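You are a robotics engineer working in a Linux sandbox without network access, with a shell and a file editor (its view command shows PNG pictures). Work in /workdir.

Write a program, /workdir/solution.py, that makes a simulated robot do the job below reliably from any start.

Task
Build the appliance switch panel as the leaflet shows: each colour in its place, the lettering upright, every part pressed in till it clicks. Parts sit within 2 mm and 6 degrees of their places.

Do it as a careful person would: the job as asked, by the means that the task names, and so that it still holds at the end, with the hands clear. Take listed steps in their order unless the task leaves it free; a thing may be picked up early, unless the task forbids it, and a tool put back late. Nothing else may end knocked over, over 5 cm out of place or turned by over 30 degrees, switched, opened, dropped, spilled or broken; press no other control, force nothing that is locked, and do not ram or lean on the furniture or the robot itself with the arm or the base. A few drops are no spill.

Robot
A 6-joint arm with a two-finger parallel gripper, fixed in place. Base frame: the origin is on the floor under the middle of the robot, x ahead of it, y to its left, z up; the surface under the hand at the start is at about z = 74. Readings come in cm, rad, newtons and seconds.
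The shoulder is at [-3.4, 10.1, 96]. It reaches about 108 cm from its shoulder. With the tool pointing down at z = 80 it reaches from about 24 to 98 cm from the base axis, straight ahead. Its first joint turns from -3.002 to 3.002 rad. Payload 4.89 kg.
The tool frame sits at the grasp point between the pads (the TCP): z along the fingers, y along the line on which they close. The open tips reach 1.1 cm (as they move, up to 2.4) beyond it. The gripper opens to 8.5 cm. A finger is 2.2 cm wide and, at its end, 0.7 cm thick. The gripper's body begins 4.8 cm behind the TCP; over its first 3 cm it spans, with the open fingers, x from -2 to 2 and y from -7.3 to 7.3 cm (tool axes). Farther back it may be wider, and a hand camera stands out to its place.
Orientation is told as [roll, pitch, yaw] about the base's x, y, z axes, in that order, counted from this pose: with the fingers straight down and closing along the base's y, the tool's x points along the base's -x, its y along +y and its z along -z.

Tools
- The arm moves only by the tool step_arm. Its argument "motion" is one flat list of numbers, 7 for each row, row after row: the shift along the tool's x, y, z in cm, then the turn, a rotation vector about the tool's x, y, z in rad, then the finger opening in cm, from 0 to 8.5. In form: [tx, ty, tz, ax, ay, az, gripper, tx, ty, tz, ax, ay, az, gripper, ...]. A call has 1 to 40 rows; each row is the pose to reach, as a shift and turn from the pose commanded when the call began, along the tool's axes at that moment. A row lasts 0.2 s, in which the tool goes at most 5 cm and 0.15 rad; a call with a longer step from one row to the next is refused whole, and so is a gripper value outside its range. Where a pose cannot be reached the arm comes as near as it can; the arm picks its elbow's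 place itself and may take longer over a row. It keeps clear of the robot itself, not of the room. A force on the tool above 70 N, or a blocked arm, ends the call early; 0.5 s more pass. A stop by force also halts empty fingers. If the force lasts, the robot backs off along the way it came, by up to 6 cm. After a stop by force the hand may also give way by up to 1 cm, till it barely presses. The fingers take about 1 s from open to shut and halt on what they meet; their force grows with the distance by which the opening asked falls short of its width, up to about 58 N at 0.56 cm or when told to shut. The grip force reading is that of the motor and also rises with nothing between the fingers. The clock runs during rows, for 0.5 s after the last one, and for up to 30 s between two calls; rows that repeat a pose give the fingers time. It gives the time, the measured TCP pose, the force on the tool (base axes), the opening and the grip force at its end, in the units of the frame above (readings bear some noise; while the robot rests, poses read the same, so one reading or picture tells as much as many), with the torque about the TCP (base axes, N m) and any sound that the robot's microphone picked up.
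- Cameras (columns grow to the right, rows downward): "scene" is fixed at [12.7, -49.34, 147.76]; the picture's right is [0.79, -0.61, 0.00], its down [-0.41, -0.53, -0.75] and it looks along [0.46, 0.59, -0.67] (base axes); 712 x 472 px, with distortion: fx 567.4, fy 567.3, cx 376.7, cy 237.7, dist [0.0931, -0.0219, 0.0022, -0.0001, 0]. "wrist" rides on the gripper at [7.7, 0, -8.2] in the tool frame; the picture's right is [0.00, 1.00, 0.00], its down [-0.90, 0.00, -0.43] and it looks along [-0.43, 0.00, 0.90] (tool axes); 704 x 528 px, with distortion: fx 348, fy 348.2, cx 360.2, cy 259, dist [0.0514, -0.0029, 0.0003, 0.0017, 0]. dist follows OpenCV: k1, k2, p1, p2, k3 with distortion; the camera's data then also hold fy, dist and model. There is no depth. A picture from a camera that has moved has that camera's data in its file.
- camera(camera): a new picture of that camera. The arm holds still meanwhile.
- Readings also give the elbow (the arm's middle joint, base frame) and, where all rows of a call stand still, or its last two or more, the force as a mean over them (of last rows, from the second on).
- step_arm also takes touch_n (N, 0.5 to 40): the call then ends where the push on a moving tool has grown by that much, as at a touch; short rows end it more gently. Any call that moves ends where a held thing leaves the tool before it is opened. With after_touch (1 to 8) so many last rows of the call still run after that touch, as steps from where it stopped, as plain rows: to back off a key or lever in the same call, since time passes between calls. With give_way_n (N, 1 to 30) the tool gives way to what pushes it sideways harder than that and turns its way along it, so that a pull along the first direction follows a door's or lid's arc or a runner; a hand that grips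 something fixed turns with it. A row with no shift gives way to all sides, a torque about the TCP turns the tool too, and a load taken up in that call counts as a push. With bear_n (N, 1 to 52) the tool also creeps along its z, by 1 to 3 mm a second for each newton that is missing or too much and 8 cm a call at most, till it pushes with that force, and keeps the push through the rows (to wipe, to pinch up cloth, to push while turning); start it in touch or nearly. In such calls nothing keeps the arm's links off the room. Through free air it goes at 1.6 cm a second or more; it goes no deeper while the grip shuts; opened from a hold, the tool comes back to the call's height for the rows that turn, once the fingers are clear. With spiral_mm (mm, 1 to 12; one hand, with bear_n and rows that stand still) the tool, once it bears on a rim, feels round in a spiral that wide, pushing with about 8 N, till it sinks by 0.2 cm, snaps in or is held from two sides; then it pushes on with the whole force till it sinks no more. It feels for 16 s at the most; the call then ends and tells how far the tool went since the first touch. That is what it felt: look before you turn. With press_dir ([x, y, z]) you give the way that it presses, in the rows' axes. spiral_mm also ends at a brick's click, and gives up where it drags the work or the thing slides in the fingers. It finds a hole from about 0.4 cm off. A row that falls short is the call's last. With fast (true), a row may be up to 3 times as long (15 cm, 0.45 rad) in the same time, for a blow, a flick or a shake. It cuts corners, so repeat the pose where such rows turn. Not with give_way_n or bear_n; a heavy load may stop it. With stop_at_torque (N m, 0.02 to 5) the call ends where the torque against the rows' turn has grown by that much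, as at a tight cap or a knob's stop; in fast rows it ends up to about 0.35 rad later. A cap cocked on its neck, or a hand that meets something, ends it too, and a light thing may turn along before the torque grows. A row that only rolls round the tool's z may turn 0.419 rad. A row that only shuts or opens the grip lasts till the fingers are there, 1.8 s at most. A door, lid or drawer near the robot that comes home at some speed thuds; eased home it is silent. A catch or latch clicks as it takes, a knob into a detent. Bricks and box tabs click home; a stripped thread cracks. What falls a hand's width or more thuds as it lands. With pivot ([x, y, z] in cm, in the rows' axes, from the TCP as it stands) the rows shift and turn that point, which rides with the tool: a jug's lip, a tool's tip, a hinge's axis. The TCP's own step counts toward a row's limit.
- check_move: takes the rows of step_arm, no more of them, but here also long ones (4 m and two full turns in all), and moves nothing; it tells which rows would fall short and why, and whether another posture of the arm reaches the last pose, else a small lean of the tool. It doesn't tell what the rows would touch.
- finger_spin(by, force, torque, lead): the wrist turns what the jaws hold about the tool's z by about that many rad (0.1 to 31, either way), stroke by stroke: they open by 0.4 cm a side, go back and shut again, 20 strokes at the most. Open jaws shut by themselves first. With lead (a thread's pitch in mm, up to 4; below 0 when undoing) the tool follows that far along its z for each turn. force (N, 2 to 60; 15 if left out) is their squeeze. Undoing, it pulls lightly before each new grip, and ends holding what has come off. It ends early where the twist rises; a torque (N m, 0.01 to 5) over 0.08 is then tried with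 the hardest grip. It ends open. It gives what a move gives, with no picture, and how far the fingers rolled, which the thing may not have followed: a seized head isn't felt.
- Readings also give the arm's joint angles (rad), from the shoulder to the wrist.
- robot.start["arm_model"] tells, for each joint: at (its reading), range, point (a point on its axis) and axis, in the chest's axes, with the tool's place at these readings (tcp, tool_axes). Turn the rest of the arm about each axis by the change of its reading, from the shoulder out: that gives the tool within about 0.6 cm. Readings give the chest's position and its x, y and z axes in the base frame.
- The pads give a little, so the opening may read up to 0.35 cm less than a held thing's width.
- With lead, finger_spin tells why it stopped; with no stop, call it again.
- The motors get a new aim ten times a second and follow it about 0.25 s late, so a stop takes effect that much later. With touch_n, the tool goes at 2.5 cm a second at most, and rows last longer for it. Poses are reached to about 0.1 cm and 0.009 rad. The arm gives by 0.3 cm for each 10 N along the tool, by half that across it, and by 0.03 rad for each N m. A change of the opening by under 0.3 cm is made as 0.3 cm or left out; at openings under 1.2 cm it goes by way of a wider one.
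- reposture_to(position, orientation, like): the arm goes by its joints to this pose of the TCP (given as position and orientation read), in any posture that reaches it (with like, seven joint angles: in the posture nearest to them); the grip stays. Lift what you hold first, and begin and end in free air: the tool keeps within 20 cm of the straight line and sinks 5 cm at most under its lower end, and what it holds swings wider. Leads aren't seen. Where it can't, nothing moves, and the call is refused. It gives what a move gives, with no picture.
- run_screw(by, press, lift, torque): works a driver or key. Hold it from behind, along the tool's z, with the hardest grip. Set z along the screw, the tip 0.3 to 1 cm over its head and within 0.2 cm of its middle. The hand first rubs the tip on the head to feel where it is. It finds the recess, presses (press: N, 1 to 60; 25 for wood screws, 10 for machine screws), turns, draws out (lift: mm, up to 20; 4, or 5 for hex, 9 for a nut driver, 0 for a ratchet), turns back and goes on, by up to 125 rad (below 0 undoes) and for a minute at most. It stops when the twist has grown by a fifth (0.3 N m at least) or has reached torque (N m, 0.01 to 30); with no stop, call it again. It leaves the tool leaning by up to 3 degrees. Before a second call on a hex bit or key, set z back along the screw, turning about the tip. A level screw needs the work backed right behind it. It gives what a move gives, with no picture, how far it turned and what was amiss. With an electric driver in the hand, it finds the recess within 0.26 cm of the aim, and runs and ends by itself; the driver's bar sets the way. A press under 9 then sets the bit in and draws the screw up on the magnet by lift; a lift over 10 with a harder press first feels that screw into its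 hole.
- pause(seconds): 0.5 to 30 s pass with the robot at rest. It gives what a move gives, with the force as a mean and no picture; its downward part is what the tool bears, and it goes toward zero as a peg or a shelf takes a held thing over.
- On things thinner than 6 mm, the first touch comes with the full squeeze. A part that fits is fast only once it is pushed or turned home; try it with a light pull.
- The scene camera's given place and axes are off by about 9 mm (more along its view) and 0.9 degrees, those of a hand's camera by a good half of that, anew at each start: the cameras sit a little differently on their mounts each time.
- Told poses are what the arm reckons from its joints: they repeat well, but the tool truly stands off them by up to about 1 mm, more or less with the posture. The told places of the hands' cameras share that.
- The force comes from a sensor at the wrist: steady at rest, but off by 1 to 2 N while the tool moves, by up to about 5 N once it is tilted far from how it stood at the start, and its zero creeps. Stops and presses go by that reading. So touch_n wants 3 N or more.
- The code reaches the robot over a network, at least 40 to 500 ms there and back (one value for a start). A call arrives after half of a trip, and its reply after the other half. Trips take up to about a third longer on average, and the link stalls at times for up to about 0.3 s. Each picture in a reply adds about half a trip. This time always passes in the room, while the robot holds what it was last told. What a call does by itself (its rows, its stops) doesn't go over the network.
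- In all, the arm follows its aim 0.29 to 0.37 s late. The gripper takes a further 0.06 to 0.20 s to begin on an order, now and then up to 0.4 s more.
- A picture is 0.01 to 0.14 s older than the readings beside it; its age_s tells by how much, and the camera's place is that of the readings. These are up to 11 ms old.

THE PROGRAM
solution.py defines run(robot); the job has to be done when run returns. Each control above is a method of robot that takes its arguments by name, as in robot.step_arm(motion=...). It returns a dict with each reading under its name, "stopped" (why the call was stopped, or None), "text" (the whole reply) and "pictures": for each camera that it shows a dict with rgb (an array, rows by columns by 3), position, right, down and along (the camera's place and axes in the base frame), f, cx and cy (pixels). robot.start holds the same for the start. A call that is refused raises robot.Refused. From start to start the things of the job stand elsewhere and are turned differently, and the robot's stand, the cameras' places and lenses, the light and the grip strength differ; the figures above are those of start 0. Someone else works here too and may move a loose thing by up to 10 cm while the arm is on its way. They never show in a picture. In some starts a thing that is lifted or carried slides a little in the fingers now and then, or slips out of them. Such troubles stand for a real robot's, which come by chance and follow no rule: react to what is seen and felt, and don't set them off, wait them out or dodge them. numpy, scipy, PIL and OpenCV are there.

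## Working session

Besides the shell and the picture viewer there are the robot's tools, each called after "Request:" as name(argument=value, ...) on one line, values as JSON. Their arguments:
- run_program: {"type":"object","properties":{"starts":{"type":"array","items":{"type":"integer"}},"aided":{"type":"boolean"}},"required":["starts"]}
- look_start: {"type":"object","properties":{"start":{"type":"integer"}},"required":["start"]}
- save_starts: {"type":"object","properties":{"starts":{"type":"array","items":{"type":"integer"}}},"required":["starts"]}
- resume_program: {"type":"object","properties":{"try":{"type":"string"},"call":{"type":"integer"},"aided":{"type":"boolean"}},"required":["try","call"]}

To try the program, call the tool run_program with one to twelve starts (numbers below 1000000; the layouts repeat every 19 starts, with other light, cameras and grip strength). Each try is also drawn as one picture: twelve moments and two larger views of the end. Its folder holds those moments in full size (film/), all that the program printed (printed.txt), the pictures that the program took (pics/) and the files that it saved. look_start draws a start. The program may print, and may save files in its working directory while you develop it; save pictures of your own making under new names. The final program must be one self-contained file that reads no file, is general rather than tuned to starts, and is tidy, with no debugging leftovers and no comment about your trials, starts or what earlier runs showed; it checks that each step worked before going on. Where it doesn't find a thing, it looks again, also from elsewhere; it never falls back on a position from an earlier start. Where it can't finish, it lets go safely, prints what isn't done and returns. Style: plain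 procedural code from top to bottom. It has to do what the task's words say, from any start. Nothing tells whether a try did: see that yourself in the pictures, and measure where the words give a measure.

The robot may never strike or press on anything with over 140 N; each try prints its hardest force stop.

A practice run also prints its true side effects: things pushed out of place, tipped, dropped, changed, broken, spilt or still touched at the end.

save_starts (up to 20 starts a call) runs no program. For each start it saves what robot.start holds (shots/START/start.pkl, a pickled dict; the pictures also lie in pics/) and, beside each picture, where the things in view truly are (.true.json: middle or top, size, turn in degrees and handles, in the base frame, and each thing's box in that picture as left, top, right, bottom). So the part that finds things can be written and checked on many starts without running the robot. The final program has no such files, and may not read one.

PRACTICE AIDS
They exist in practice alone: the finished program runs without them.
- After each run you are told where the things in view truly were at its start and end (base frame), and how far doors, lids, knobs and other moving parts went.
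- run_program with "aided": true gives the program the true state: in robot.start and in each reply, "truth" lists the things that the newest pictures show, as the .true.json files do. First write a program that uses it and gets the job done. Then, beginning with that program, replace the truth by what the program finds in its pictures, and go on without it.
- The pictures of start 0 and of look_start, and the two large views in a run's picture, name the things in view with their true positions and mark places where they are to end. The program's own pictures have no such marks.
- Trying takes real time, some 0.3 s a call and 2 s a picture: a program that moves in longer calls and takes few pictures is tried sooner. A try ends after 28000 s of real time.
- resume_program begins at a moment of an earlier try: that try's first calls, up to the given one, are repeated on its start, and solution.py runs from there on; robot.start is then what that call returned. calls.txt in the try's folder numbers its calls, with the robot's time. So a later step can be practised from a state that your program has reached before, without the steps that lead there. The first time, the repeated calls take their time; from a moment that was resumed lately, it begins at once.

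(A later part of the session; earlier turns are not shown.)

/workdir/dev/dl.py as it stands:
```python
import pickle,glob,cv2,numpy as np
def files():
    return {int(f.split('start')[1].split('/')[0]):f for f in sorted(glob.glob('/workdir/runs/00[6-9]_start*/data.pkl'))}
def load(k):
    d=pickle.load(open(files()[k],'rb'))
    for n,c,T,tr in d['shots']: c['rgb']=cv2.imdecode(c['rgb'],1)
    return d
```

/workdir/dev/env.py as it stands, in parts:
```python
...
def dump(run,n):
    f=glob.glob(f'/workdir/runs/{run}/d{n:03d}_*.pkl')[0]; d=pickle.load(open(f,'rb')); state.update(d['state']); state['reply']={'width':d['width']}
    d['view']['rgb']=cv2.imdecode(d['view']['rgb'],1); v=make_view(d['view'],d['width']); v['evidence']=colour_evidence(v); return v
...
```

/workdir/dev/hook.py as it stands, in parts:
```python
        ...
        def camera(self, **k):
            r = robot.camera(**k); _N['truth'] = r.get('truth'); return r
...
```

```bash
cd /workdir && cat src/h_handle.py src/i_seat.py dev/hook.py
```

```text
# ---------------------------------------------------------------- picking and placing

def grip_pose(tips, closing, approach, width):
    """The tool pose with the fingertips about a point, closed to that width."""
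    return pose(tips - approach * finger_reach(width), np.c_[np.cross(closing, approach), closing, approach])


def poses_alike(part):
    """The part's pose, and for a round part others that look the same."""
    if part["name"] not in ROUND:
        return [part["pose"]]
    if abs(part["pose"][2, 2]) > 0.9:
        return [spun(part["pose"], angle) for angle in np.arange(0, 180, 20) * DEG]
    return [spun(part["pose"], np.arctan2(-part["pose"][2, 0], part["pose"][2, 1]))]


def fitting_grips(part):
    """Grips from straight above an upright part, with which it can be put in its place."""
    hold = FITTING[part["name"]]
    for T in poses_alike(part):
        for side in (1, -1):
            tool = T @ grip_pose(np.array(hold["tips"]), side * X, -Z, hold["width"])
            yield {"tool": tool, "part": T, "width": hold["width"], "cost": 0}


def widest(name, axis):
    """A part's width along one of its axes, and the middle of the place where it is that wide."""
    corners = SHAPES[name]["corners"]
    along = corners @ axis
    ends = [corners[np.abs(along - end) < 0.015] for end in (along.min(), along.max())]
    return np.ptp(along), np.mean([(end.min(0) + end.max(0)) / 2 for end in ends], 0)


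def leaning_grip(name, T, closing, lean, turn):
    """A grip across one of the part's level axes that leans about that axis, after which the part
    can be set down turned by so much about it. The fingertips stay off the table both times."""
    width, centre = widest(name, closing)
    up = unit(T[2, :3] - closing * (T[2, :3] @ closing))
    approach = rot(closing * lean) @ -up
    tips = centre + 0.45 * approach
    for above in (up, rot(-closing * turn) @ up):
        lowest = tips @ above - 1.1 * abs(np.cross(closing, approach) @ above)
        tips = tips + above * max(0, (SHAPES[name]["corners"] @ above).min() + 0.25 - lowest)
    rest = resting(SHAPES[name], rot(-closing * turn) @ up)
    return {"tool": T @ grip_pose(tips, closing, approach, width), "part": T, "width": width, "rest": rest}


def level_axes(T, axes):
    return [side * axis for axis in axes for side in (1, -1) if abs(T[2, :3] @ axis) < 0.3]


def turning_grips(part):
    """Grips that lean toward the part's top, so that a quarter turn brings the top further up."""
    for T in poses_alike(part):
        for closing in level_axes(T, (X, Y)):
            for way in (1, -1):
                if (rot(-closing * way * np.pi / 2) @ T[2, :3])[2] < T[2, 2] + 0.5:
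                    continue
                for degrees in (30, 36, 43, 50, 57):
                    grip = leaning_grip(part["name"], T, closing, -way * degrees * DEG, way * np.pi / 2)
                    after = grip["rest"] @ inv(T) @ grip["tool"]
                    balls = hand_balls(grip["width"])[-7:]
                    room = min((apply(tool, balls[:, :3])[:, 2] - balls[:, 3]).min()
                               for tool in (after, shifted(grip["tool"], -Z * TABLE)))
                    if room > 0.7:
                        yield {**grip, "cost": -0.3 * min(room, 2)}


def shifting_grips(part):
    """Grips with which a part can be moved just as it lies."""
    for T in poses_alike(part):
        for closing in level_axes(T, (X, Y, Z)):
            for degrees in (0, 15, -15, 30, -30):
                grip = leaning_grip(part["name"], T, closing, degrees * DEG, 0)
                grip["cost"] = abs(degrees) / 50 + 0.5 * abs(closing[2])
                yield grip
                if degrees == 0:
                    tips = grip["tool"] @ pose(Z * finger_reach(grip["width"]))
                    for tilt in (10 * DEG, -10 * DEG):
                        tool = tips @ pose(-0.3 * Z, rot(X * tilt)) @ pose(-Z * finger_reach(grip["width"]))
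                        yield {**grip, "tool": tool, "cost": grip["cost"] + 1.5}


def swing(A, B):
    return norm(lean_and_yaw(A) - lean_and_yaw(B))


def best_grip(part, grips):
    """The grip, of those given, that leaves the hand most room; None if none leaves enough."""
    blocks, options = obstacles(but=part), []
    for grip in grips:
        if joints_for(shifted(grip["tool"], 5 * Z)) is None:
            continue
        for play, cost in ((1.4, 0), (0.9, 0.6)):
            gap = clearance(grip["tool"], grip["width"] + play, blocks)[0]
            if gap > (0.05 if part["name"] in PLATES else 0.25):
                cost += grip["cost"] - min(gap, 1.2) + 0.05 * swing(grip["tool"], state["aim"])
                options.append((cost, {**grip, "opening": grip["width"] + play, "gap": gap}))
    return min(options, key=lambda option: option[0])[1] if options else None


def next_grip(part):
    """The grip that gets on with the job: for fitting if the part is upright, else for turning it."""
    return best_grip(part, fitting_grips(part) if upright(part) else turning_grips(part))


def feel_down(target, force=5, fine=0.3):
    """Straight down to a pose, slowly toward the end; False if something is touched on the way."""
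    rows = between(state["aim"], raised(target, min(state["aim"][2, 3], target[2, 3] + 1.2)), 0.5)
    return move(*rows, *between(rows[-1], target, fine), target, touch_n=force)


def pick(part, grip):
    tool = grip["tool"]
    travel(shifted(tool, 5 * Z), grip["opening"])
    above = shifted(tool, 0.8 * Z)
    if not (feel_down(above, fine=0.5) and settle(above, touch_n=5) and feel_down(tool)):
        if state["tool"][2, 3] > tool[2, 3] + 0.25:
            raise Stuck("the fingers met something")
        go(shifted(state["aim"], 0.15 * Z))
    go(state["aim"], opening=0)
    if abs(state["reply"]["width"] - grip["width"] + 0.05) > 0.3:
        raise Stuck("the fingers did not close on it")
    held = inv(state["tool"]) @ grip["part"]
    aligned = inv(tool) @ grip["part"]
    aligned[[0, 2], 3] = held[[0, 2], 3]
    forget(part)
    state["held"] = {**part, "pose": aligned, "play": grip["opening"] - grip["width"]}
    rise(4)
    check_hold(grip["width"])


def check_hold(width):
    if state["reply"]["width"] < width - 0.5:
        raise Stuck("it slipped out of the fingers")


def release(play):
    """Opens the fingers by so much and lifts the hand clear; returns the part as it was left."""
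    held, state["held"] = state["held"], None
    part = held and {**held, "pose": state["tool"] @ held["pose"]}
    go(state["aim"], opening=state["reply"]["width"] + play)
    rise(5)
    return part


def landing(rest, shunned):
    """A tool pose that sets the held part on a free spot of the table, lying as in rest."""
    held, blocks, here = state["held"], obstacles(), state["tool"][:3, 3]
    box = state["box"][:3, 3] * [1, 1, 0] + Z * TABLE
    spots = box + lattice(np.arange(-27, 16, 3), np.arange(-42, 43, 3), [0])
    room = distances(spots + 0.5 * Z, blocks) - radius(SHAPES[held["name"]])
    reach = apart(spots, state["arm"]["points"][0])
    crossing = (apart(np.linspace(here, spots, 12), box) < 11).mean(0)
    costs = apart(spots, here) + 100 * crossing + 6 * np.maximum(0, 5 - room) + 2 * np.maximum(0, reach - 68)
    for spot in shunned:
        room[apart(spots, spot) < 8] = 0
    usable = (room > 2) & (reach > 36) & (reach < 80)
    for spot in spots[usable][np.argsort(costs[usable])]:
        tools = [spun(pose(spot), yaw) @ rest @ inv(held["pose"]) for yaw in np.arange(0, 360, 20) * DEG]
        for tool in sorted(tools, key=lambda tool: swing(tool, state["aim"])):
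            if clearance(tool, state["reply"]["width"] + 1.4, blocks)[0] < 1.5 or joints_for(shifted(tool, 7 * Z)) is None:
                continue
            grip = next_grip({**held, "pose": tool @ held["pose"]})
            if grip and grip["gap"] > 1:
                return tool
    raise Stuck("no free spot to set it down")


def put_down(rest):
    """Sets the held part down on a free spot of the table."""
    shunned, width = [], state["reply"]["width"]
    while len(shunned) < 4:
        tool = landing(rest, shunned)
        travel(shifted(tool, 4.5 * Z))
        check_hold(width)
        feel_down(shifted(tool, -0.3 * Z), force=4, fine=0.2)
        check_hold(width)
        if state["tool"][2, 3] < tool[2, 3] + 0.8:
            break
        shunned.append(tool[:3, 3])
        rise(4)
    state["loose"].append(release(1.4))


def make_room(part):
    """Moves a part that cannot be gripped as needed to a better spot, or else one of its neighbours."""
    near = [thing for thing in state["loose"] if thing is part or thing["name"] in SMALL
            and apart(place(thing), place(part)) < radius(SHAPES[part["name"]]) + 6]
    for thing in sorted(near, key=lambda thing: apart(place(thing), place(part))):
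        grip = best_grip(thing, shifting_grips(thing))
        if grip:
            pick(thing, grip)
            return put_down(grip["rest"])
    raise Stuck("the fingers cannot get at it")


def fetch(name):
    """Gets a part of that name into the hand, held for fitting."""
    for _ in range(6):
        part = locate(name)
        grip = next_grip(part)
        if grip is None:
            make_room(part)
            continue
        pick(part, grip)
        if upright(part):
            return
        put_down(grip["rest"])
    raise Stuck("it could not be set upright")


# ---------------------------------------------------------------- fitting parts

def panel_shape():
    """The box with all that is fitted in it so far, as one shape."""
    solids = list(BOX["solids"])
    for thing in state["fixed"]:
        if "home" in thing:
            home = np.array(thing["home"])
            for body in SHAPES[thing["name"]]["solids"]:
                edges, planes = body["edges"].copy(), body["planes"].copy()
                edges[:, :2] += home
                planes[:, 3] += planes[:, :3] @ home
                solids.append({**body, "corners": body["corners"] + home, "edges": edges, "planes": planes})
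    return shape(solids, 0.4)


def find_held(view):
    """The held part's pose in the tool frame and its match. It may have slid or swung between the pads."""
    model, expected = SHAPES[state["held"]["name"]], state["held"]["pose"]
    tool = inv(view["eye"]) @ view["tool"]

    def refine(T, spread):
        v, match = fit([(view, model)], lambda v: [tool @ nudged(T, v)], spread, (4, 3, 2, 1.5, 1, 1))
        return nudged(T, v), match

    options = [refine(expected, [0.12, 0.06, 0.08, 0.01, 0.01, 0.02])]
    for degrees in (0, 8, -8, 18, -18):
        T = view["tool"] @ nudged(expected, np.r_[0, 0, 0, Y * degrees * DEG])
        T = inv(view["tool"]) @ best_shift(view, model, T, 0.8, (-0.5, 0, 0.5))
        if abs(T[1, 3] - expected[1, 3]) < 0.25:
            T, match = refine(T, [0.3, 0.06, 0.3, 0.01, 0.08, 0.03])
            options.append((T, match - 0.15))
    return max(options, key=lambda option: option[1])


def line_up(home, panel):
    """Hovers over the part's place and works out, from part and panel in one picture, the tool pose
    that takes it home."""
    held = state["held"]
    name, box, width = held["name"], state["box"], state["reply"]["width"]
    turns = (0,) if name in MODULES + ("frame",) else (0, np.pi)
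    turn = min(turns, key=lambda turn: swing(spun(box @ pose(home), turn) @ inv(held["pose"]), state["aim"]))
    goal = spun(box @ pose(home), turn) @ inv(held["pose"])
    travel(shifted(goal, Z * FITTING[name]["hover"]))
    for _ in range(3):
        check_hold(width)
        view = take_view()
        held["pose"], match = find_held(view)
        view = block_out(view, outlines(name, view["tool"] @ held["pose"]), 3)
        box, panel_match = fit_pose([view], panel, state["box"], [0.12, 0.12, 0.08, 0.002, 0.002, 0.005])
        if match < 0.35 or panel_match < 0.35:
            raise Stuck("part and panel could not be made out together")
        earlier, goal = goal, spun(box @ pose(home), turn) @ inv(held["pose"])
        if norm(lean_and_yaw(goal)[:2]) > 8 * DEG or abs(apply(held["pose"], FITTING[name]["tips"])[2] - finger_reach(width)) > 0.35:
            raise Stuck("it has slid in the fingers")
        change = difference(goal, earlier)
        if norm(change[:3]) < 0.4 and norm(change[3:]) < 3 * DEG:
            break
        go(*[shifted(goal, Z * FITTING[name]["hover"])] * 2, touch_n=6)
    return goal


def clicked():
    return "snap" in state["heard"] or "click" in state["heard"]


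def push(lowest, limit):
    """Pushes down in small steps till a click, till the force reaches the limit, or till the tool has
    sunk to the lowest height; then eases off."""
    for _ in range(12):
        if clicked() or state["reply"]["wrist_force"][2] > limit or state["tool"][2, 3] < lowest:
            break
        if not move(shifted(state["aim"], -0.35 * Z), step=0.18):
            break
    move(raised(state["aim"], state["tool"][2, 3]), step=0.5)


def press_home(name, home):
    """Presses on a part that lies in its seat, with the shut fingertips."""
    top = SHAPES[name]["corners"][:, 2].max()
    goal = state["box"] @ pose(home) @ grip_pose(top * Z, Y, -Z, 0)
    travel(shifted(goal, 3 * Z), 0)
    settle(shifted(goal, 3 * Z))
    feel_down(shifted(goal, -0.2 * Z), fine=0.2)
    push(goal[2, 3] - 0.3, 48)
    rise(4)


def insert(home, panel):
    """Puts the held part in its place and presses it in till it clicks."""
    name = state["held"]["name"]
    rim, inside = FITTING[name]["rim"], FITTING[name]["inside"]
    for attempt in range(3):
        goal = line_up(home, panel)
        state["heard"] = ""
        above = shifted(goal, Z * (rim + 0.35))
        if feel_down(above, fine=0.5) and settle(above, touch_n=5):
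            feel_down(shifted(goal, Z * (0.85 if name == "cover" else -0.1)), force=7, fine=0.15)
        check_hold(FITTING[name]["width"])
        height = state["tool"][2, 3] - goal[2, 3]
        if name == "cover" or height < inside:
            break
        if attempt and height < rim + 0.3:
            move(state["aim"], state["aim"], bear_n=10, spiral_mm=3)
            if clicked() or state["tool"][2, 3] - goal[2, 3] < inside:
                break
        rise(1.5)
    else:
        raise Stuck("it does not go into its seat")
    if name != "cover":
        push(goal[2, 3] - 0.12, 38)
    release(0.7)
    state["fixed"].append({"name": name, "pose": state["box"] @ pose(home), "home": home})
    if not clicked():
        press_home(name, home)
    return clicked()


def recover():
    """After a step that failed: sets down what is held, or notes where it fell, and lifts the hand."""
    held = state["held"]
    state["aim"] = state["tool"]
    if held and state["reply"]["width"] > 0.8:
        rise(3)
        put_down(resting(SHAPES[held["name"]], (state["tool"] @ held["pose"])[2, :3]))
    elif held:
        state["held"] = None
        spot = state["tool"][:3, 3] * [1, 1, 0] + Z * (TABLE + 1)
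        state["loose"].append({**held, "pose": pose(spot), "sight": 1})
        rise(3)
    else:
        release(1.2 if state["opening"] == 0 else 0)


def fit_part(name, home):
    """Fetches and fits one part, with fresh tries after mishaps; returns what went wrong, if it failed."""
    panel, trouble = panel_shape(), None
    for _ in range(6):
        try:
            if trouble:
                recover()
            fetch(name)
            return None if insert(home, panel) else "it did not click"
        except (Stuck, state["robot"].Refused) as error:
            trouble = str(error)
    return trouble


def run(robot):
    tool, picture = reported_pose(robot.start), robot.start["pictures"]["wrist"]
    camera = pose(picture["position"], np.c_[picture["right"], picture["down"], picture["along"]])
    state.update(robot=robot, reply=robot.start, tool=tool, aim=tool, opening=8.5, heard="", held=None,
                 mount=inv(tool) @ camera, fixed=[], loose=[], surveys=0)
    read_arm_model(robot.start)
    find_box()
    survey()
    for name, home in STEPS:
        trouble = fit_part(name, home)
        if trouble:
            print(f"Not done: the {name}, because {trouble}.")
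            break
    travel(pose(state["box"][:3, 3] + [-15, 0, 28], DOWN), 8.5)


# ======== dev hook
import pickle as _pk, time as _tm, traceback as _tb
np.set_printoptions(precision=2, suppress=True, linewidth=200)
_N = {'pic': 0, 'calls': 0, 'dump': 0}
def _p(*a): print(f"[{state['reply'].get('time',0):.0f} p{_N['pic']}]", *a)
def _d(D): return np.r_[D[:3], D[3:] / DEG].round(2)
def _rel(T): return (T[:3, 3] - state['box'][:3, 3]).round(2) if 'box' in state else T[:3, 3]
def _wrap(name):
    def deco(f):
        old = globals()[name]
        globals()[name] = lambda *a, **k: f(old, *a, **k)
    return deco
def _dump(tag, view, **more):
    _N['dump'] += 1
    v = {k: x for k, x in view.items() if k not in ('image', 'evidence', 'free')}
    v['rgb'] = cv2.imencode('.png', v['rgb'])[1]
    st = {k: x for k, x in state.items() if k not in ('robot', 'reply')}
    _pk.dump(dict(view=v, state=st, width=state['reply']['width'], **more), open(f"d{_N['pic']:03d}_{tag}.pkl", 'wb'))
@_wrap('take_view')
def _(f):
    _N['pic'] += 1; v = f(); _N['view'] = v
    if 'box' in state: _dump('view', v, truth=_N.get('truth'))
    return v
@_wrap('move')
def _(f, *a, **k):
    _N['calls'] += 1; r = f(*a, **k); R = state['reply']
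    if R.get('heard') not in (None, 'snap') or (not r and 'as was asked' not in R['stopped']) or 'bear_n' in k: _p('    move', R.get('heard'), R['stopped'], 'F', R['wrist_force'], 'w', R['width'], _rel(state['tool']))
    
    return r
@_wrap('find_box')
def _(f):
    f(); _p('box', state['box'][:3, 3], _d(state['skew']))
@_wrap('survey')
def _(f):
    f(); _p('survey', [(t['name'], *_rel(t['pose'])[:2].round().astype(int).tolist()) for t in state['loose'] + state['fixed'] if 'home' not in t])
@_wrap('locate')
def _(f, name):
    n = _N['pic']; t = f(name); _p(' locate', name, _rel(t['pose']), 'up', t['pose'][2, :3], 'match %.2f sight %.2f' % (t['match'], t['sight']), np.array(t.get('lights', [])), 'pics', _N['pic'] - n); return t
@_wrap('pick')
def _(f, part, g):
    try: f(part, g)
    finally: _p(' pick', part['name'], (lean_and_yaw(g['tool']) / DEG).round(), 'w %.2f/%.2f open %.1f' % (state['reply']['width'], g['width'], g['opening']), 'rest' in g)
@_wrap('feel_down')
def _(f, T, **k):
    r = f(T, **k)
    if not r: _p('   touch', _d(difference(state['tool'], T)), 'F', state['reply']['wrist_force'])
    return r
@_wrap('find_held')
def _(f, view):
    e = state['held']['pose']; T, m = f(view); c = apply(view['tool'] @ T, middle(SHAPES[state['held']['name']])); tr = sorted(_N.get('truth') or [], key=lambda t: norm(t['centre'] - c))[:1]
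    _p('  held', _d(difference(T, e)), 'match %.2f' % m, [(view['tool'][:3, :3].T @ (t['centre'] - c), t['yaw'], t['tilt']) for t in tr]); return T, m
@_wrap('line_up')
def _(f, home, panel):
    g = f(home, panel); _N['goal'] = g; P = g @ state['held']['pose']; _p('  panel', (_rel(P) - home).round(2), 'lean', (lean_and_yaw(g) / DEG).round(1)); return g
@_wrap('push')
def _(f, lowest, limit):
    m = globals()['move']; L = [(round(state['tool'][2, 3] - lowest, 2), state['reply']['wrist_force'])]
    def mm(*a, **k):
        r = m(*a, **k); L.append((round(state['tool'][2, 3] - lowest, 2), state['reply']['wrist_force'][2])); return r
    globals()['move'] = mm; a = state['tool']
    try: f(lowest, limit)
    finally: globals()['move'] = m
    _p('  push', str(L).replace('np.float64', '').replace(' ', ''), 'click' if clicked() else 'NOCLICK', _d(difference(state['tool'], _N['goal']))[:2], state['reply']['wrist_force'])
@_wrap('recover')
def _(f):
    _p(' RECOVER held', state['held'] and state['held']['name'], state['reply']['width'], _rel(state['tool'])); f()
@_wrap('fit_part')
def _(f, name, home):
    _p('STEP', name); return f(name, home)
def _init(self, *a): _p(' STUCK', *a, [x.name for x in _tb.extract_stack()[-9:-1] if x.name not in ('_', '<lambda>')])
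Stuck.__init__ = _init
@_wrap('run')
def _(f, robot):
    t = _tm.time()
    class R:
        def __getattr__(self, k): return getattr(robot, k)
        def camera(self, **k):
            r = robot.camera(**k); _N['truth'] = r.get('truth'); return r
    try: f(R())
    finally: print('-' * 1500); _p('END calls', _N['calls'], 'real', round(_tm.time() - t), 'cpu', round(_tm.process_time()), state['reply'].get('stops so far'))
```

```bash
cd /workdir && cat dev/env.py dev/log.sh dev/build.sh; ls runs; ls runs/011_start21 | head -30; grep -v '^\.$' runs/011_start21/printed.txt | tail -32 | cut -c1-300
```

```text
import sys,time,glob; sys.path.insert(0,'/workdir/dev')
for f in sorted(glob.glob('/workdir/src/[a-z]_*.py')): exec(compile(open(f).read(),f,'exec'))
from dl import *; from mont import mont
np.set_printoptions(precision=3,suppress=True,linewidth=170)
def overlay(view,items,s=2,box=None,col=(255,0,255),dim=False):
    im=cv2.resize(np.ascontiguousarray(view['rgb'][...,::-1]),None,fx=s,fy=s,interpolation=cv2.INTER_CUBIC); A=[]
    if dim:
        m=cv2.resize(view['free'].astype('u1'),im.shape[1::-1])==0; im[m]=im[m]*0.6+np.array([80,40,0])
    for sh,T in items:
        P,uv,n=visible_edges(view,sh,inv(view['eye'])@T); A.append(uv)
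        for u in uv: cv2.circle(im,tuple((((u+.5)*s-.5)*16).astype(int)),10,col,-1,cv2.LINE_AA,4)
    if box:
        A=np.vstack(A); m=((A.min(0)+A.max(0))/2*s).astype(float) if len(A) else (0,0)
        im=cv2.getRectSubPix(im,box,tuple(m))
    return im
NAMES={'cable grommet':'grommet','earth terminal block':'earth block','neutral terminal block':'neutral block','grid frame':'frame','cover plate':'cover','fuse carrier':'carrier','control knob':'knob'}
def truth_pose(t):
    n=NAMES.get(t['name'],t['name'].split()[0]); c=np.array(t['centre'],float); y=t['yaw']*DEG
    if n not in SHAPES: return None
    z=SHAPES[n]['corners'][:,2]
    if 'module' in t['name']: R=rot(Z*y)@rot(Y*-87.5*DEG)@rot(Z*90*DEG); c[2]=75.24
    else: R=rot(Z*(y+90*DEG)); c[2]=74+z.max()/2+(1.2 if n in('frame','cover') else 0)
    return n,pose(c-R[:,2]*(z.min()+z.max())/2,R)
def truths(d):
    out=[]
    for tr in [d['start']['truth']]+[s[3] for s in d['shots']]:
        for t in tr:
            r=truth_pose(t)
            if r and not any(r[0]==n and norm(r[1][:3,3]-T[:3,3])<1 for n,T in out): out.append(r)
    return out
CAL=pickle.load(open('/workdir/dev/cal.pkl','rb'))
def use(k):
    d=load(k); state.update(mount=d['mount'],skew=CAL[k][0],box=CAL[k][1]); return d
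def ortho(v,T,half,s=40,z=0,grid=True):
    hx,hy=half if np.ndim(half) else (half,half)
    a=np.arange(-hx,hx,1/s); b=np.arange(-hy,hy,1/s); P=lattice(-a,-b,[z]).reshape(len(a),len(b),3)
    im=np.ascontiguousarray(sample(v['rgb'],pixels(v,apply(T,P)))[...,::-1])
    if grid:
        for i in range(-int(hx),int(hx)+1):
            for j in range(-int(hy),int(hy)+1): cv2.circle(im,(int((hy-j)*s),int((hx-i)*s)),2 if i%5==0 and j%5==0 else 1,(255,0,255),-1)
    return im
def dump(run,n):
    f=glob.glob(f'/workdir/runs/{run}/d{n:03d}_*.pkl')[0]; d=pickle.load(open(f,'rb')); state.update(d['state']); state['reply']={'width':d['width']}
    d['view']['rgb']=cv2.imdecode(d['view']['rgb'],1); v=make_view(d['view'],d['width']); v['evidence']=colour_evidence(v); return v
def crop(v,p,size=110,s=4,items=(),gamma=1):
    v={**v,'rgb':(255*(v['rgb']/255.)**gamma).astype('u1')}
    im=overlay(v,items,s); u=(pixels(v,np.array(p,float))+.5)*s-.5
    return cv2.getRectSubPix(im,(size*s,size*s),tuple(u))
#!/bin/sh
# odd events of runs
for d in "$@"; do echo "== $d"; grep -E "STUCK|RECOVER|NOCLICK|  move |Not done|END|survey|Traceback|Error|pics ([2-9]|[1-9][0-9])" /workdir/runs/$d/printed.txt | tail -n +2 | sed 's/; the commanded pose.*one//; s/(\(\-\?[0-9.]*\))/\1/g' | cut -c1-${W:-190}; done
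#!/bin/sh
cd /workdir; if [ "$1" = final ]; then cat src/[a-z]_*.py > solution.py; else cat src/[a-z]_*.py dev/hook.py > solution.py; fi; python -m py_compile solution.py && wc -l solution.py
002_start0
003_start0
004_start0
005_start0
006_start1
006_start5
007_start2
007_start3
007_start4
007_start6
007_start7
007_start8
008_start10
008_start11
008_start12
008_start13
008_start14
008_start15
008_start16
008_start17
008_start18
008_start19
008_start9
009_start0
010_start0
011_start20
011_start21
011_start22
011_start23
011_start24
011_start25
calls.txt
d008_view.pkl
d009_view.pkl
d010_view.pkl
d011_view.pkl
d012_view.pkl
d013_view.pkl
d014_view.pkl
d015_view.pkl
d016_view.pkl
d017_view.pkl
d018_view.pkl
d019_view.pkl
d020_view.pkl
d021_view.pkl
d022_view.pkl
d023_view.pkl
d024_view.pkl
d025_view.pkl
d026_view.pkl
d027_view.pkl
d028_view.pkl
d029_view.pkl
d030_view.pkl
d031_view.pkl
d032_view.pkl
d033_view.pkl
d034_view.pkl
d035_view.pkl
d036_view.pkl
[815 p47]  locate microwave [  4.23 -26.02   1.23] up [-0.   -1.    0.04] match 0.82 sight 1.00 [] pics 1
[830 p47]  pick microwave [  9.  42. -13.] w 4.20/4.20 open 5.6 True
[838 p47]    touch [ 0.02 -0.03  0.3   0.37 -0.04 -0.12] F [0.4, 0.9, 1.1]
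[844 p48]  locate microwave [ -0.01 -27.02   2.02] up [0.   0.01 1.  ] match 0.90 sight 1.00 [] pics 1
[858 p48]  pick microwave [ -0.  -0. -10.] w 3.00/3.00 open 4.4 False
[863 p49]   held [-0.23 -0.07  0.22 -0.01  1.39 -0.17] match 0.66 [(array([ 0.13,  0.09, -0.21]), -90.0, 1)]
[863 p49]   panel [-0.01  0.    0.04] lean [ 1.4  0.  89.9]
[867 p49]    touch [ 0.04  0.14  1.27  0.22 -0.26 -0.03] F [1.1, -0.4, 2.9]
[875 p49]   push [((1.29),[1.1,-0.4,2.9]),((1.2),9.4),((0.74),4.8),((0.56),11.3),((0.47),18.0),((0.4),24.6),((-0.02),21.0),((-0.02),3.7)] click [0.09 0.12] [3.4, 1.7, 3.7]
[878 p49] STEP fuse
[882 p50]  locate fuse [-18.52   0.55   1.23] up [-0.   -1.    0.04] match 0.82 sight 1.00 [] pics 1
[898 p50]  pick fuse [-0. -0. 19.] w 4.20/4.20 open 5.6 True
[904 p50]    touch [ 0.07  0.01  0.3  -0.17 -0.06 -0.02] F [1.1, -0.1, 1.5]
[910 p51]  locate fuse [-18.31   3.26   1.23] up [ 0.   -1.    0.04] match 0.73 sight 1.00 [] pics 1
[922 p51]  pick fuse [-18. -31. -29.] w 4.20/4.20 open 5.6 True
[930 p51]    touch [ 0.03  0.09  0.34 -0.23 -0.16 -0.28] F [3.8, -3.1, -0.5]
[937 p52]  locate fuse [-17.98   3.03   2.02] up [-0.  0.  1.] match 0.92 sight 1.00 [] pics 1
[954 p52]  pick fuse [  0.   0. -70.] w 3.00/3.00 open 4.4 False
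[956 p53]   held [ 0.01 -0.    0.02  0.03 -0.04 -0.04] match 0.66 [(array([-0.04, -0.05,  0.03]), -90.0, 0)]
[956 p53]   panel [0.01 0.01 0.04] lean [  0.    0.  -89.9]
[961 p53]    touch [ 0.01 -0.05  1.42  0.11  0.07 -0.11] F [1.2, 0.3, 2.9]
[967 p53]   push [((1.44),[1.2,0.3,2.9]),((1.36),9.0),((0.84),3.6),((0.74),11.5),((0.63),17.6),((0.17),11.6),((0.17),4.0)] click [ 0.   -0.06] [1.7, 0.3, 4.0]
[970 p53] STEP cover
[974 p54]  locate cover [ 15.98 -22.98   1.29] up [ 0. -0.  1.] match 0.85 sight 1.00 [] pics 1
[991 p54]  pick cover [ -0.  -0. -90.] w 3.04/3.06 open 4.5 False
[994 p55]   held [-0.02 -0.02  0.02  0.08 -0.32  0.05] match 0.68 [(array([-0.  ,  0.01, -0.  ]), -90.0, 0)]
[994 p55]   panel [0.03 0.02 0.02] lean [  0.3  -0.1 -89.8]
[1016 p55]    touch [0.01 0.01 1.21 0.11 0.29 0.09] F [0.7, 0.3, 1.1]
[1024 p55]   push [((1.31),[0.7,0.3,1.1]),((1.3),8.6),((1.29),18.3),((1.28),25.8),((1.27),35.7),((1.26),43.2),((1.26),52.9),((1.28),1.7)] NOCLICK [-0.06  0.4 ] [0.2, -0.2, 1.7]
Not done: the cover, because it did not click.

[1029 p55] END calls 524 real 648 cpu 40 None
```

View /workdir/start0/pics/000_scene.png

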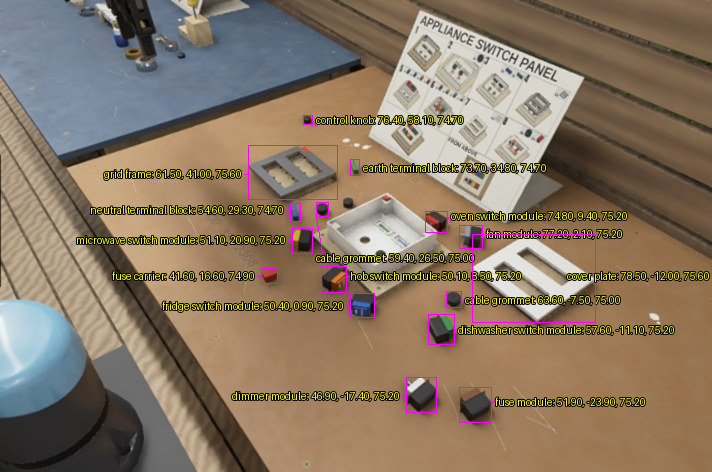

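```bash
cd /workdir && ls runs/011_start21 | grep -v pkl; ls runs/011_start21/film; tail -25 runs/011_start21/calls.txt | cut -c1-260; for s in 22 23 24 25; do grep -v '^\.$' runs/011_start$s/printed.txt | grep -A9 'STEP cover' | cut -c1-250; done
```

```text
calls.txt
film
film.png
pics
printed.txt
solution.py
00_0s.png
01_40s.png
02_88s.png
03_126s.png
04_178s.png
05_251s.png
06_346s.png
07_478s.png
08_665s.png
09_782s.png
10_914s.png
11_1029s.png
555 993.5 s step_arm
556 993.6 s camera
557 995.8 s step_arm
558 996.9 s step_arm
559 998.0 s step_arm
560 999.1 s step_arm
561 1000.3 s step_arm
562 1002.0 s step_arm
563 1003.5 s step_arm
564 1004.9 s step_arm
565 1009.4 s step_arm
566 1010.5 s step_arm
567 1011.7 s step_arm
568 1012.8 s step_arm
569 1013.9 s step_arm
570 1015.9 s step_arm
571 1017.1 s step_arm
572 1018.2 s step_arm
573 1019.3 s step_arm
574 1020.4 s step_arm
575 1021.6 s step_arm
576 1022.7 s step_arm
577 1024.4 s step_arm
578 1025.5 s step_arm
579 1029.3 s step_arm
[902 p51] STEP cover
[907 p52]  locate cover [ 16.02 -22.97   1.22] up [0. 0. 1.] match 0.88 sight 1.00 [] pics 1
[922 p52]  pick cover [  0.  -0. -90.] w 3.04/3.06 open 4.5 False
[926 p53]   held [-0.01  0.01  0.01 -0.13 -0.11 -0.04] match 0.99 [(array([-0.13,  0.06, -0.01]), -90.0, 0)]
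[926 p53]   panel [ 0.02 -0.01  0.04] lean [  0.1   0.2 -90. ]
[948 p53]    touch [-0.03  0.01  0.32  0.28  0.12  0.33] F [0.2, -0.7, 0.9]
[954 p53]   push [((0.42),[0.2,-0.7,0.9]),((0.41),6.7),((0.39),15.4),((0.38),22.1),((0.3),29.0),((0.31),0.9)] click [-0.07  0.45] [0.5, -1.0, 0.9]
[955 p53] STEP knob
[959 p54]  locate knob [13.73 16.16  0.06] up [0. 0. 1.] match 0.95 sight 1.00 [] pics 1
[973 p54]  pick knob [ 0. -0. 10.] w 2.08/2.10 open 3.5 False
[970 p51] STEP cover
[975 p52]  locate cover [ 15.96 -22.99   1.22] up [-0. -0.  1.] match 0.90 sight 1.00 [] pics 1
[992 p52]  pick cover [ -0.   0. -90.] w 3.04/3.06 open 4.5 False
[994 p53]   held [ 0.02  0.01 -0.01 -0.15  0.27  0.09] match 0.98 [(array([-0.01,  0.01, -0.04]), -91.0, 1)]
[994 p53]   panel [0.04 0.01 0.03] lean [ -0.3   0.2 -89.9]
[1019 p53]    touch [-0.01 -0.03  0.32 -0.11 -0.23 -0.16] F [1.6, -0.9, 1.3]
[1024 p53]   push [((0.42),[1.6,-0.9,1.3]),((0.4),9.9),((0.39),17.0),((0.29),21.9),((0.3),1.3)] click [-0.04  0.37] [0.8, -1.8, 1.3]
[1025 p53] STEP knob
[1029 p54]  locate knob [12.62  8.74  0.04] up [0. 0. 1.] match 0.96 sight 1.00 [] pics 1
[1044 p54]  pick knob [ 0. -0.  7.] w 2.05/2.10 open 3.5 False
[1186 p54] STEP cover
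[1191 p55]  locate cover [ 15.96 -22.97   1.25] up [-0. -0.  1.] match 0.85 sight 1.00 [] pics 1
[1210 p55]  pick cover [ -0.   0. -90.] w 3.04/3.06 open 4.5 False
[1214 p56]   held [ 0.05 -0.07  0.01 -0.03 -0.34  0.01] match 0.96 [(array([-0.02, -0.07,  0.02]), -90.0, 0)]
[1214 p56]   panel [0.02 0.01 0.01] lean [  0.3   0.  -89.8]
[1237 p56]    touch [-0.01 -0.08  0.32  0.   -0.11  0.2 ] F [-0.6, 0.6, 0.9]
[1245 p56]   push [((0.42),[-0.6,0.6,0.9]),((0.41),7.4),((0.4),16.0),((0.39),22.6),((0.31),29.8),((0.32),0.8)] click [-0.09  0.33] [-0.5, 0.3, 0.8]
[1246 p56] STEP knob
[1250 p57]  locate knob [14.13  8.23 -0.  ] up [ 0. -0.  1.] match 0.93 sight 1.00 [] pics 1
[1269 p57]  pick knob [-0. -0. 10.] w 2.08/2.10 open 3.5 False
[1076 p54] STEP cover
[1080 p55]  locate cover [ 15.96 -23.02   1.24] up [ 0. -0.  1.] match 0.87 sight 1.00 [] pics 1
[1098 p55]  pick cover [ -0.  -0. -90.] w 3.04/3.06 open 4.5 False
[1101 p56]   held [ 0.01  0.01 -0.03  0.11  0.19  0.01] match 0.99 [(array([0.09, 0.  , 0.01]), -90.0, 0)]
[1101 p56]   panel [ 0.03  0.   -0.01] lean [ -0.2  -0.1 -90.1]
[1127 p56]    touch [ 0.01 -0.01  0.34 -0.23 -0.23 -0.32] F [-0.4, -0.4, 1.0]
[1132 p56]   push [((0.44),[-0.4,-0.4,1.0]),((0.43),7.6),((0.41),17.7),((0.32),22.2),((0.33),1.0)] click [-0.05  0.49] [0.0, -0.9, 1.0]
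[1134 p56] STEP knob
[1138 p57]  locate knob [14.47 24.26  0.  ] up [0. 0. 1.] match 0.95 sight 1.00 [] pics 1
[1154 p57]  pick knob [ 0. -0. 24.] w 2.08/2.10 open 3.5 False
```

```bash
cd /workdir && cat > /tmp/a.py <<'E'
exec(open('/workdir/dev/env.py').read())
ims=[]
for run,n in(('011_start21',55),('011_start22',53)):
    v=dump(run,n)
    ims.append(np.ascontiguousarray(v['rgb'][...,::-1]))
cv2.imwrite('/tmp/m.png',np.hstack(ims))
E
python /tmp/a.py; python -c "
from PIL import Image
im=Image.open('/workdir/runs/011_start21/film/11_1029s.png'); print(im.size)
im=Image.open('/workdir/runs/011_start21/film.png'); print(im.size)"
```

```text
(640, 400)
(1280, 1000)
```

View /tmp/m.png

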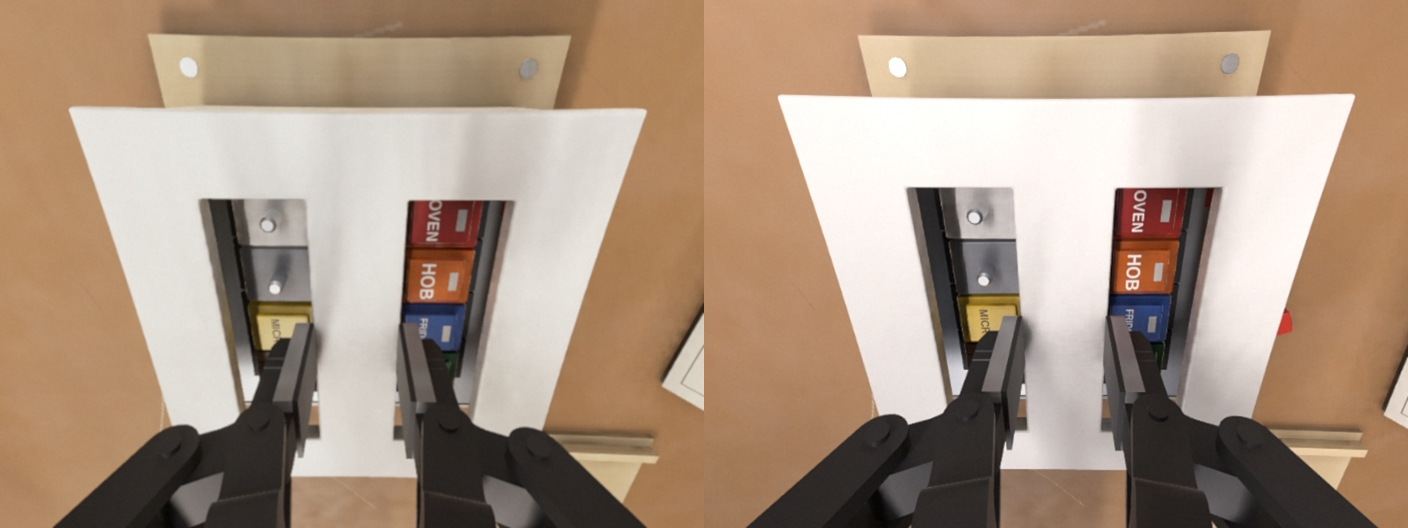

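View /workdir/runs/011_start21/film.png

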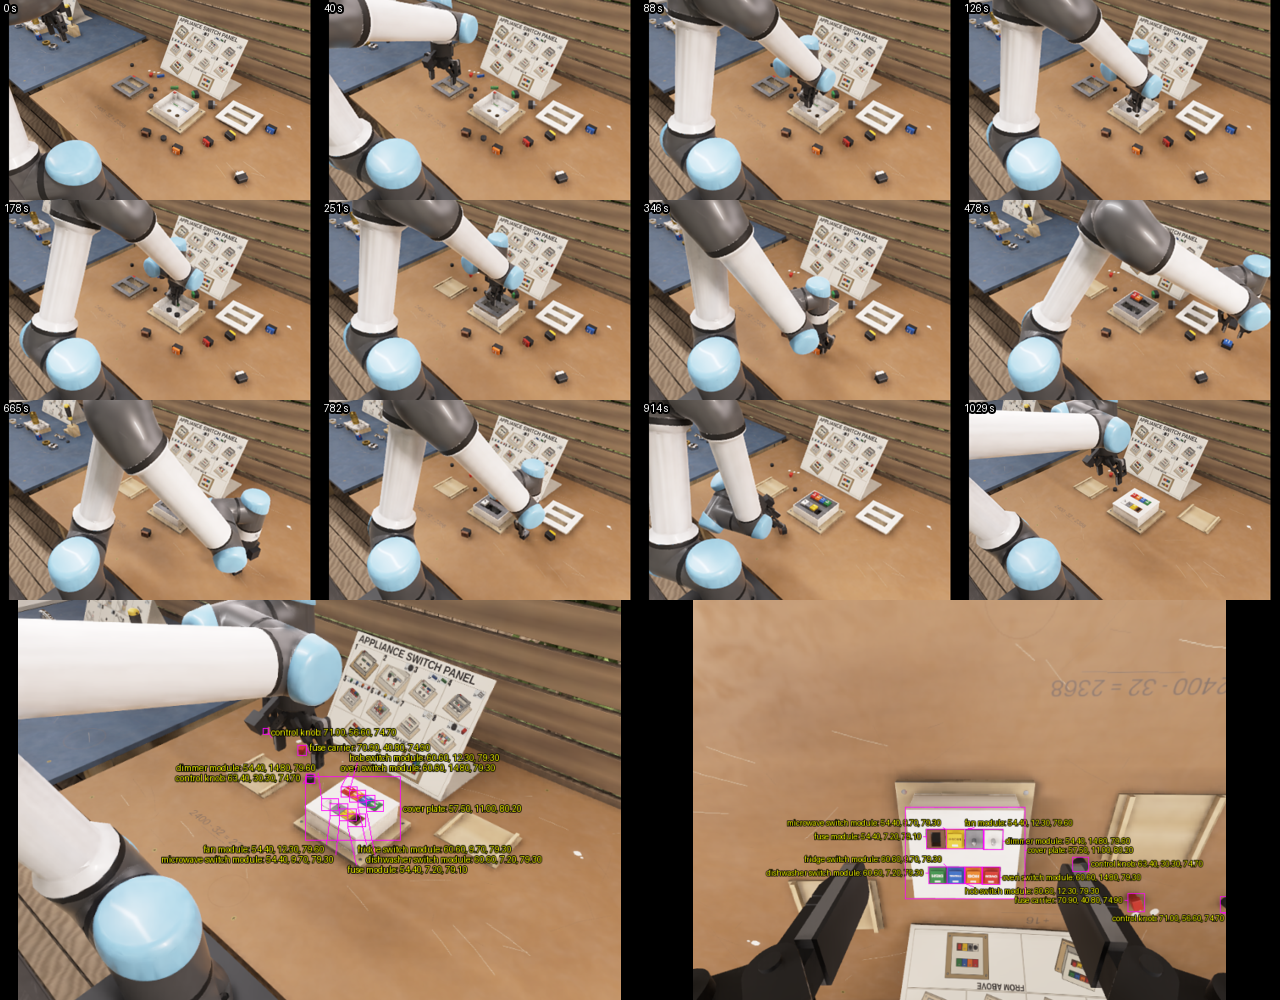

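```bash
cd /workdir && cat > solution.py <<'E'
def run(robot):
    s=robot.start
    print(s['position'], s['orientation'], s['width'], s['wrist_force'])
    for c in ('wrist','scene'):
        r=robot.camera(camera=c)
        for t in r.get('truth') or []:
            if 'cover' in t['name'] or 'fuse module' in t['name'] or 'frame' in t['name']: print(t)
E
```

```text
(no output)
```

Request:
resume_program(try="011_start21", call=563, aided=true)

```text
start 21: the program ran to its end; ended at 1004 s after 2 calls; force stops 0; side effects: none; picture: runs/012_start21/film.png
truly, at the start (base frame, cm): cable grommet middle [57.9, 27.5, 75.0], turned 39.0 degrees; cable grommet middle [42.0, 4.3, 75.0], turned 37.0 degrees; earth terminal block middle [71.0, 23.8, 74.7], turned 134.0 degrees; neutral terminal block middle [74.0, 36.5, 74.7], turned -31.0 degrees; grid frame middle [56.5, 41.0, 75.6], turned -90.0 degrees; oven switch module middle [52.4, -10.1, 75.2], turned -9.0 degrees; hob switch module middle [41.3, -3.6, 75.2], turned 11.0 degrees; fridge switch module middle [75.6, -25.4, 75.2], turned 1.0 degrees; dishwasher switch module middle [73.1, 12.2, 75.2], turned -37.0 degrees; dimmer module middle [47.3, -27.3, 75.2], turned -119.0 degrees; fan module middle [72.4, 1.2, 75.2], turned 125.0 degrees; microwave switch module middle [61.5, -15.0, 75.2], turned 167.0 degrees; fuse module middle [39.3, 11.7, 75.2], turned 19.0 degrees; cover plate middle [73.5, -12.0, 75.6], turned -90.0 degrees; fuse carrier middle [70.9, 40.8, 74.9], turned -65.0 degrees; control knob middle [71.0, 56.6, 74.7], turned 72.0 degrees
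truly, at the end (base frame, cm): grid frame middle [57.5, 11.0, 79.1], turned -90.0 degrees; oven switch module middle [60.6, 14.8, 79.3], turned -90.0 degrees; hob switch module middle [60.6, 12.3, 79.3], turned -90.0 degrees; fridge switch module middle [60.6, 9.7, 79.3], turned -90.0 degrees; dishwasher switch module middle [60.6, 7.2, 79.3], turned -90.0 degrees; dimmer module middle [54.4, 14.8, 79.6], turned -90.0 degrees; fan module middle [54.4, 12.3, 79.6], turned -90.0 degrees; microwave switch module middle [54.4, 9.7, 79.3], turned -90.0 degrees; fuse module middle [54.4, 7.2, 79.1], turned -90.0 degrees; cover plate middle [57.6, 11.0, 81.1], turned -90.0 degrees; fuse carrier middle [70.9, 40.8, 74.9], turned -65.0 degrees; control knob middle [71.0, 56.6, 74.7], turned 72.0 degrees; control knob middle [63.4, 30.3, 74.7], turned 80.0 degrees; leaflet middle [88.7, 21.3, 87.3], turned -93.0 degrees
[57.67, 10.61, 83.51] [-0.004, 0.007, -1.566] 3.76 [0.7, -0.3, 0.5]
{'name': 'grid frame', 'centre': [57.5, 11.0, 79.1], 'size': [13.9, 13.9, 0.8], 'yaw': -90.0, 'tilt': 0, 'foot_top_z': [78.7, 79.5]}
{'name': 'fuse module', 'centre': [54.4, 7.2, 79.1], 'size': [2.5, 4.2, 3.1], 'yaw': -90.0, 'tilt': 0, 'foot_top_z': [77.6, 80.7]}
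{'name': 'cover plate', 'centre': [57.6, 11.0, 81.1], 'size': [15.0, 15.0, 0.8], 'yaw': -90.0, 'tilt': 0, 'foot_top_z': [80.6, 81.5]}
{'name': 'grid frame', 'centre': [57.5, 11.0, 79.1], 'size': [13.9, 13.9, 0.8], 'yaw': -90.0, 'tilt': 0, 'foot_top_z': [78.7, 79.5]}
{'name': 'fuse module', 'centre': [54.4, 7.2, 79.1], 'size': [2.5, 4.2, 3.1], 'yaw': -90.0, 'tilt': 0, 'foot_top_z': [77.6, 80.7]}
{'name': 'cover plate', 'centre': [57.6, 11.0, 81.1], 'size': [15.0, 15.0, 0.8], 'yaw': -90.0, 'tilt': 0, 'foot_top_z': [80.6, 81.5]}
```

```bash
cd /workdir && for s in 22 23 24 25; do echo == $s; grep -v '^\.$' runs/011_start$s/printed.txt | grep -B3 -A1 -E 'STUCK' | cut -c1-200; done; echo; for s in 20 21 22 23 24 25; do grep -h '  held' runs/011_start$s/printed.txt | python -c "
import sys,re
for l in sys.stdin:
    n=[float(x) for x in re.findall(r'-?\d+\.?\d*',l.split('held')[1])]
    if max(map(abs,n[:3]))>0.1 or abs(n[4])>2 or (len(n)>9 and max(map(abs,n[7:10]))>0.15): print($s,l.strip()[:150])
"; done
```

```text
== 22
[1119 p63]   panel [0.04 0.03 0.02] lean [  0.3   0.1 -89.9]
[1127 p63]    touch [ 0.02 -0.06  0.92  0.03 -0.39 -0.18] F [-0.8, -0.4, 2.0]
[1134 p63]     move None stopped in row 2: it sank and bears again, or is held from two sides; the commanded pose is now the measured one F [0.6, 0.2, 1.6] w 2.39 [-3.13 -3.89 10.11]
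[1135 p63]  STUCK it does not go into its seat ['<module>', 'run', 'fit_part', 'insert']
[1135 p63]  RECOVER held carrier 2.39 [-3.16 -3.89 11.54]
== 23
== 24
[128 p18]  locate grommet [18.48 38.11 -0.  ] up [ 0. -0.  1.] match 0.62 sight 1.00 [] pics 1
[146 p18]  pick grommet [-0. -0. 13.] w 2.40/2.50 open 3.9 False
[150 p19]   held [-0.01 -0.02 -0.   -0.03  0.01 -0.  ] match 0.30 [(array([-0.07,  0.04,  0.01]), -15.0, 1)]
[150 p19]  STUCK part and panel could not be made out together ['run', 'fit_part', 'insert', 'line_up']
[150 p19]  RECOVER held grommet 2.4 [-1.86 -2.33  7.15]
--
[1321 p60]  locate knob [10.51 18.09 -0.  ] up [ 0. -0.  1.] match 0.93 sight 1.00 [] pics 1
[1339 p60]  pick knob [-0. -0. 21.] w 2.03/2.10 open 3.5 False
[1343 p61]   held [ 0.22 -0.15 -0.48  0.01 -0.66  0.  ] match 0.35 [(array([-0.25,  0.22,  0.43]), 54.0, 1)]
[1343 p61]  STUCK it has slid in the fingers ['run', 'fit_part', 'insert', 'line_up']
[1343 p61]  RECOVER held knob 2.03 [-3.14  1.28 12.01]
--
[1421 p65]  locate carrier [ 2.62 18.97 -0.  ] up [-0.  0.  1.] match 0.73 sight 1.00 [] pics 1
[1441 p65]  pick carrier [  0.   0. -68.] w 2.40/2.38 open 3.8 False
[1445 p66]   held [-0.2  -0.05  0.35 -0.01 -0.8   0.17] match 0.54 [(array([ 0.32, -0.08, -0.36]), -90.0, 0)]
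[1445 p66]  STUCK it has slid in the fingers ['run', 'fit_part', 'insert', 'line_up']
[1445 p66]  RECOVER held carrier 2.4 [-3.14 -3.69 12.63]
== 25
[911 p48]  locate microwave [-17.98 -20.93   2.  ] up [ 0.01 -0.    1.  ] match 0.92 sight 1.00 [] pics 1
[929 p48]  pick microwave [  0.   1. -90.] w 3.00/3.00 open 4.4 False
[936 p49]   held [ -1.05   0.05   0.24   0.   -11.26   0.17] match 0.69 [(array([ 1.09, -0.01, -0.2 ]), -90.0, 1)]
[936 p49]  STUCK it has slid in the fingers ['run', 'fit_part', 'insert', 'line_up']
[936 p49]  RECOVER held microwave 3.0 [-3.05 -1.26 13.01]
--
[1285 p65]   panel [-0.01  0.05  0.02] lean [ 0.1  0.1 89.6]
[1290 p65]    touch [ 0.06 -0.06  0.86 -0.1   0.05  0.17] F [-1.0, -0.4, 2.4]
[1296 p65]     move None stopped in row 2: it sank and bears again, or is held from two sides; the commanded pose is now the measured one F [-0.4, -0.4, 2.4] w 2.4 [-3.15 -3.72 10.16]
[1297 p65]  STUCK it does not go into its seat ['<module>', 'run', 'fit_part', 'insert']
[1297 p65]  RECOVER held carrier 2.4 [-3.15 -3.71 11.57]

20 [262 p25]   held [ 0.27 -0.02 -0.44 -0.03 -1.53 -0.5 ] match 0.59 [(array([-0.29,  0.02,  0.57]), 90.0, 90)]
20 [296 p27]   held [-0.13  0.12 -0.04 -0.03 18.52  0.35] match 0.73 [(array([ 0.28, -0.09,  0.07]), 90.0, 90)]
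20 [331 p29]   held [ 0.29 -0.02 -0.36 -0.03 -0.77 -0.57] match 0.55 [(array([-0.23,  0.01,  0.51]), 90.0, 89)]
20 [365 p31]   held [-0.13  0.11 -0.05 -0.04 18.13  0.41] match 0.64 [(array([ 0.22, -0.1 ,  0.13]), 90.0, 90)]
20 [399 p33]   held [ 0.31 -0.02 -0.36 -0.03 -0.35 -0.5 ] match 0.46 [(array([-0.25,  0.04,  0.51]), 90.0, 90)]
21 [790 p46]   held [-0.23 -0.03  0.25  0.05 -0.78 -0.08] match 0.64 [(array([ 0.22, -0.05, -0.27]), -90.0, 1)]
21 [863 p49]   held [-0.23 -0.07  0.22 -0.01  1.39 -0.17] match 0.66 [(array([ 0.13,  0.09, -0.21]), -90.0, 1)]
22 [1014 p57]   held [ 0.02  0.    0.01  0.   -0.02 -0.  ] match 0.78 [(array([-2.5 , -0.  ,  2.18]), -163.0, 0)]
22 [1024 p58]   held [ 0.    0.    0.   -0.   -0.03 -0.  ] match 0.91 [(array([-2.38, -0.02,  2.14]), -163.0, 0)]
22 [1101 p62]   held [-0.    0.    0.   -0.   -0.08  0.03] match 0.78 [(array([-0.18, -0.01,  0.01]), -90.0, 0)]
23 [1048 p55]   held [-0.03  0.01 -0.    0.01 -0.01  0.  ] match 0.91 [(array([ 0.04, -0.06,  4.03]), -90.0, 0)]
24 [370 p28]   held [-0.13 -0.08 -0.02 -0.16  0.4  -0.24] match 0.75 [(array([0.01, 0.12, 0.07]), -89.0, 0)]
24 [1273 p58]   held [-0.08 -0.1   0.02  0.01 -0.33 -0.  ] match 0.65 [(array([-0.02,  0.06,  3.96]), -90.0, 0)]
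24 [1287 p59]   held [-0.    0.01  0.    0.01  0.   -0.  ] match 0.84 [(array([-0.13, -0.07,  4.06]), -90.0, 0)]
24 [1343 p61]   held [ 0.22 -0.15 -0.48  0.01 -0.66  0.  ] match 0.35 [(array([-0.25,  0.22,  0.43]), 54.0, 1)]
24 [1390 p64]   held [-0. -0.  0.  0. -0. -0.] match 0.85 [(array([ 0.11,  0.16, -0.12]), 111.0, 0)]
24 [1445 p66]   held [-0.2  -0.05  0.35 -0.01 -0.8   0.17] match 0.54 [(array([ 0.32, -0.08, -0.36]), -90.0, 0)]
25 [936 p49]   held [ -1.05   0.05   0.24   0.   -11.26   0.17] match 0.69 [(array([ 1.09, -0.01, -0.2 ]), -90.0, 1)]
25 [1214 p61]   held [-0.03  0.01 -0.01  0.   -0.01 -0.  ] match 0.83 [(array([-2.58, -0.12,  1.98]), 47.0, 0)]
```

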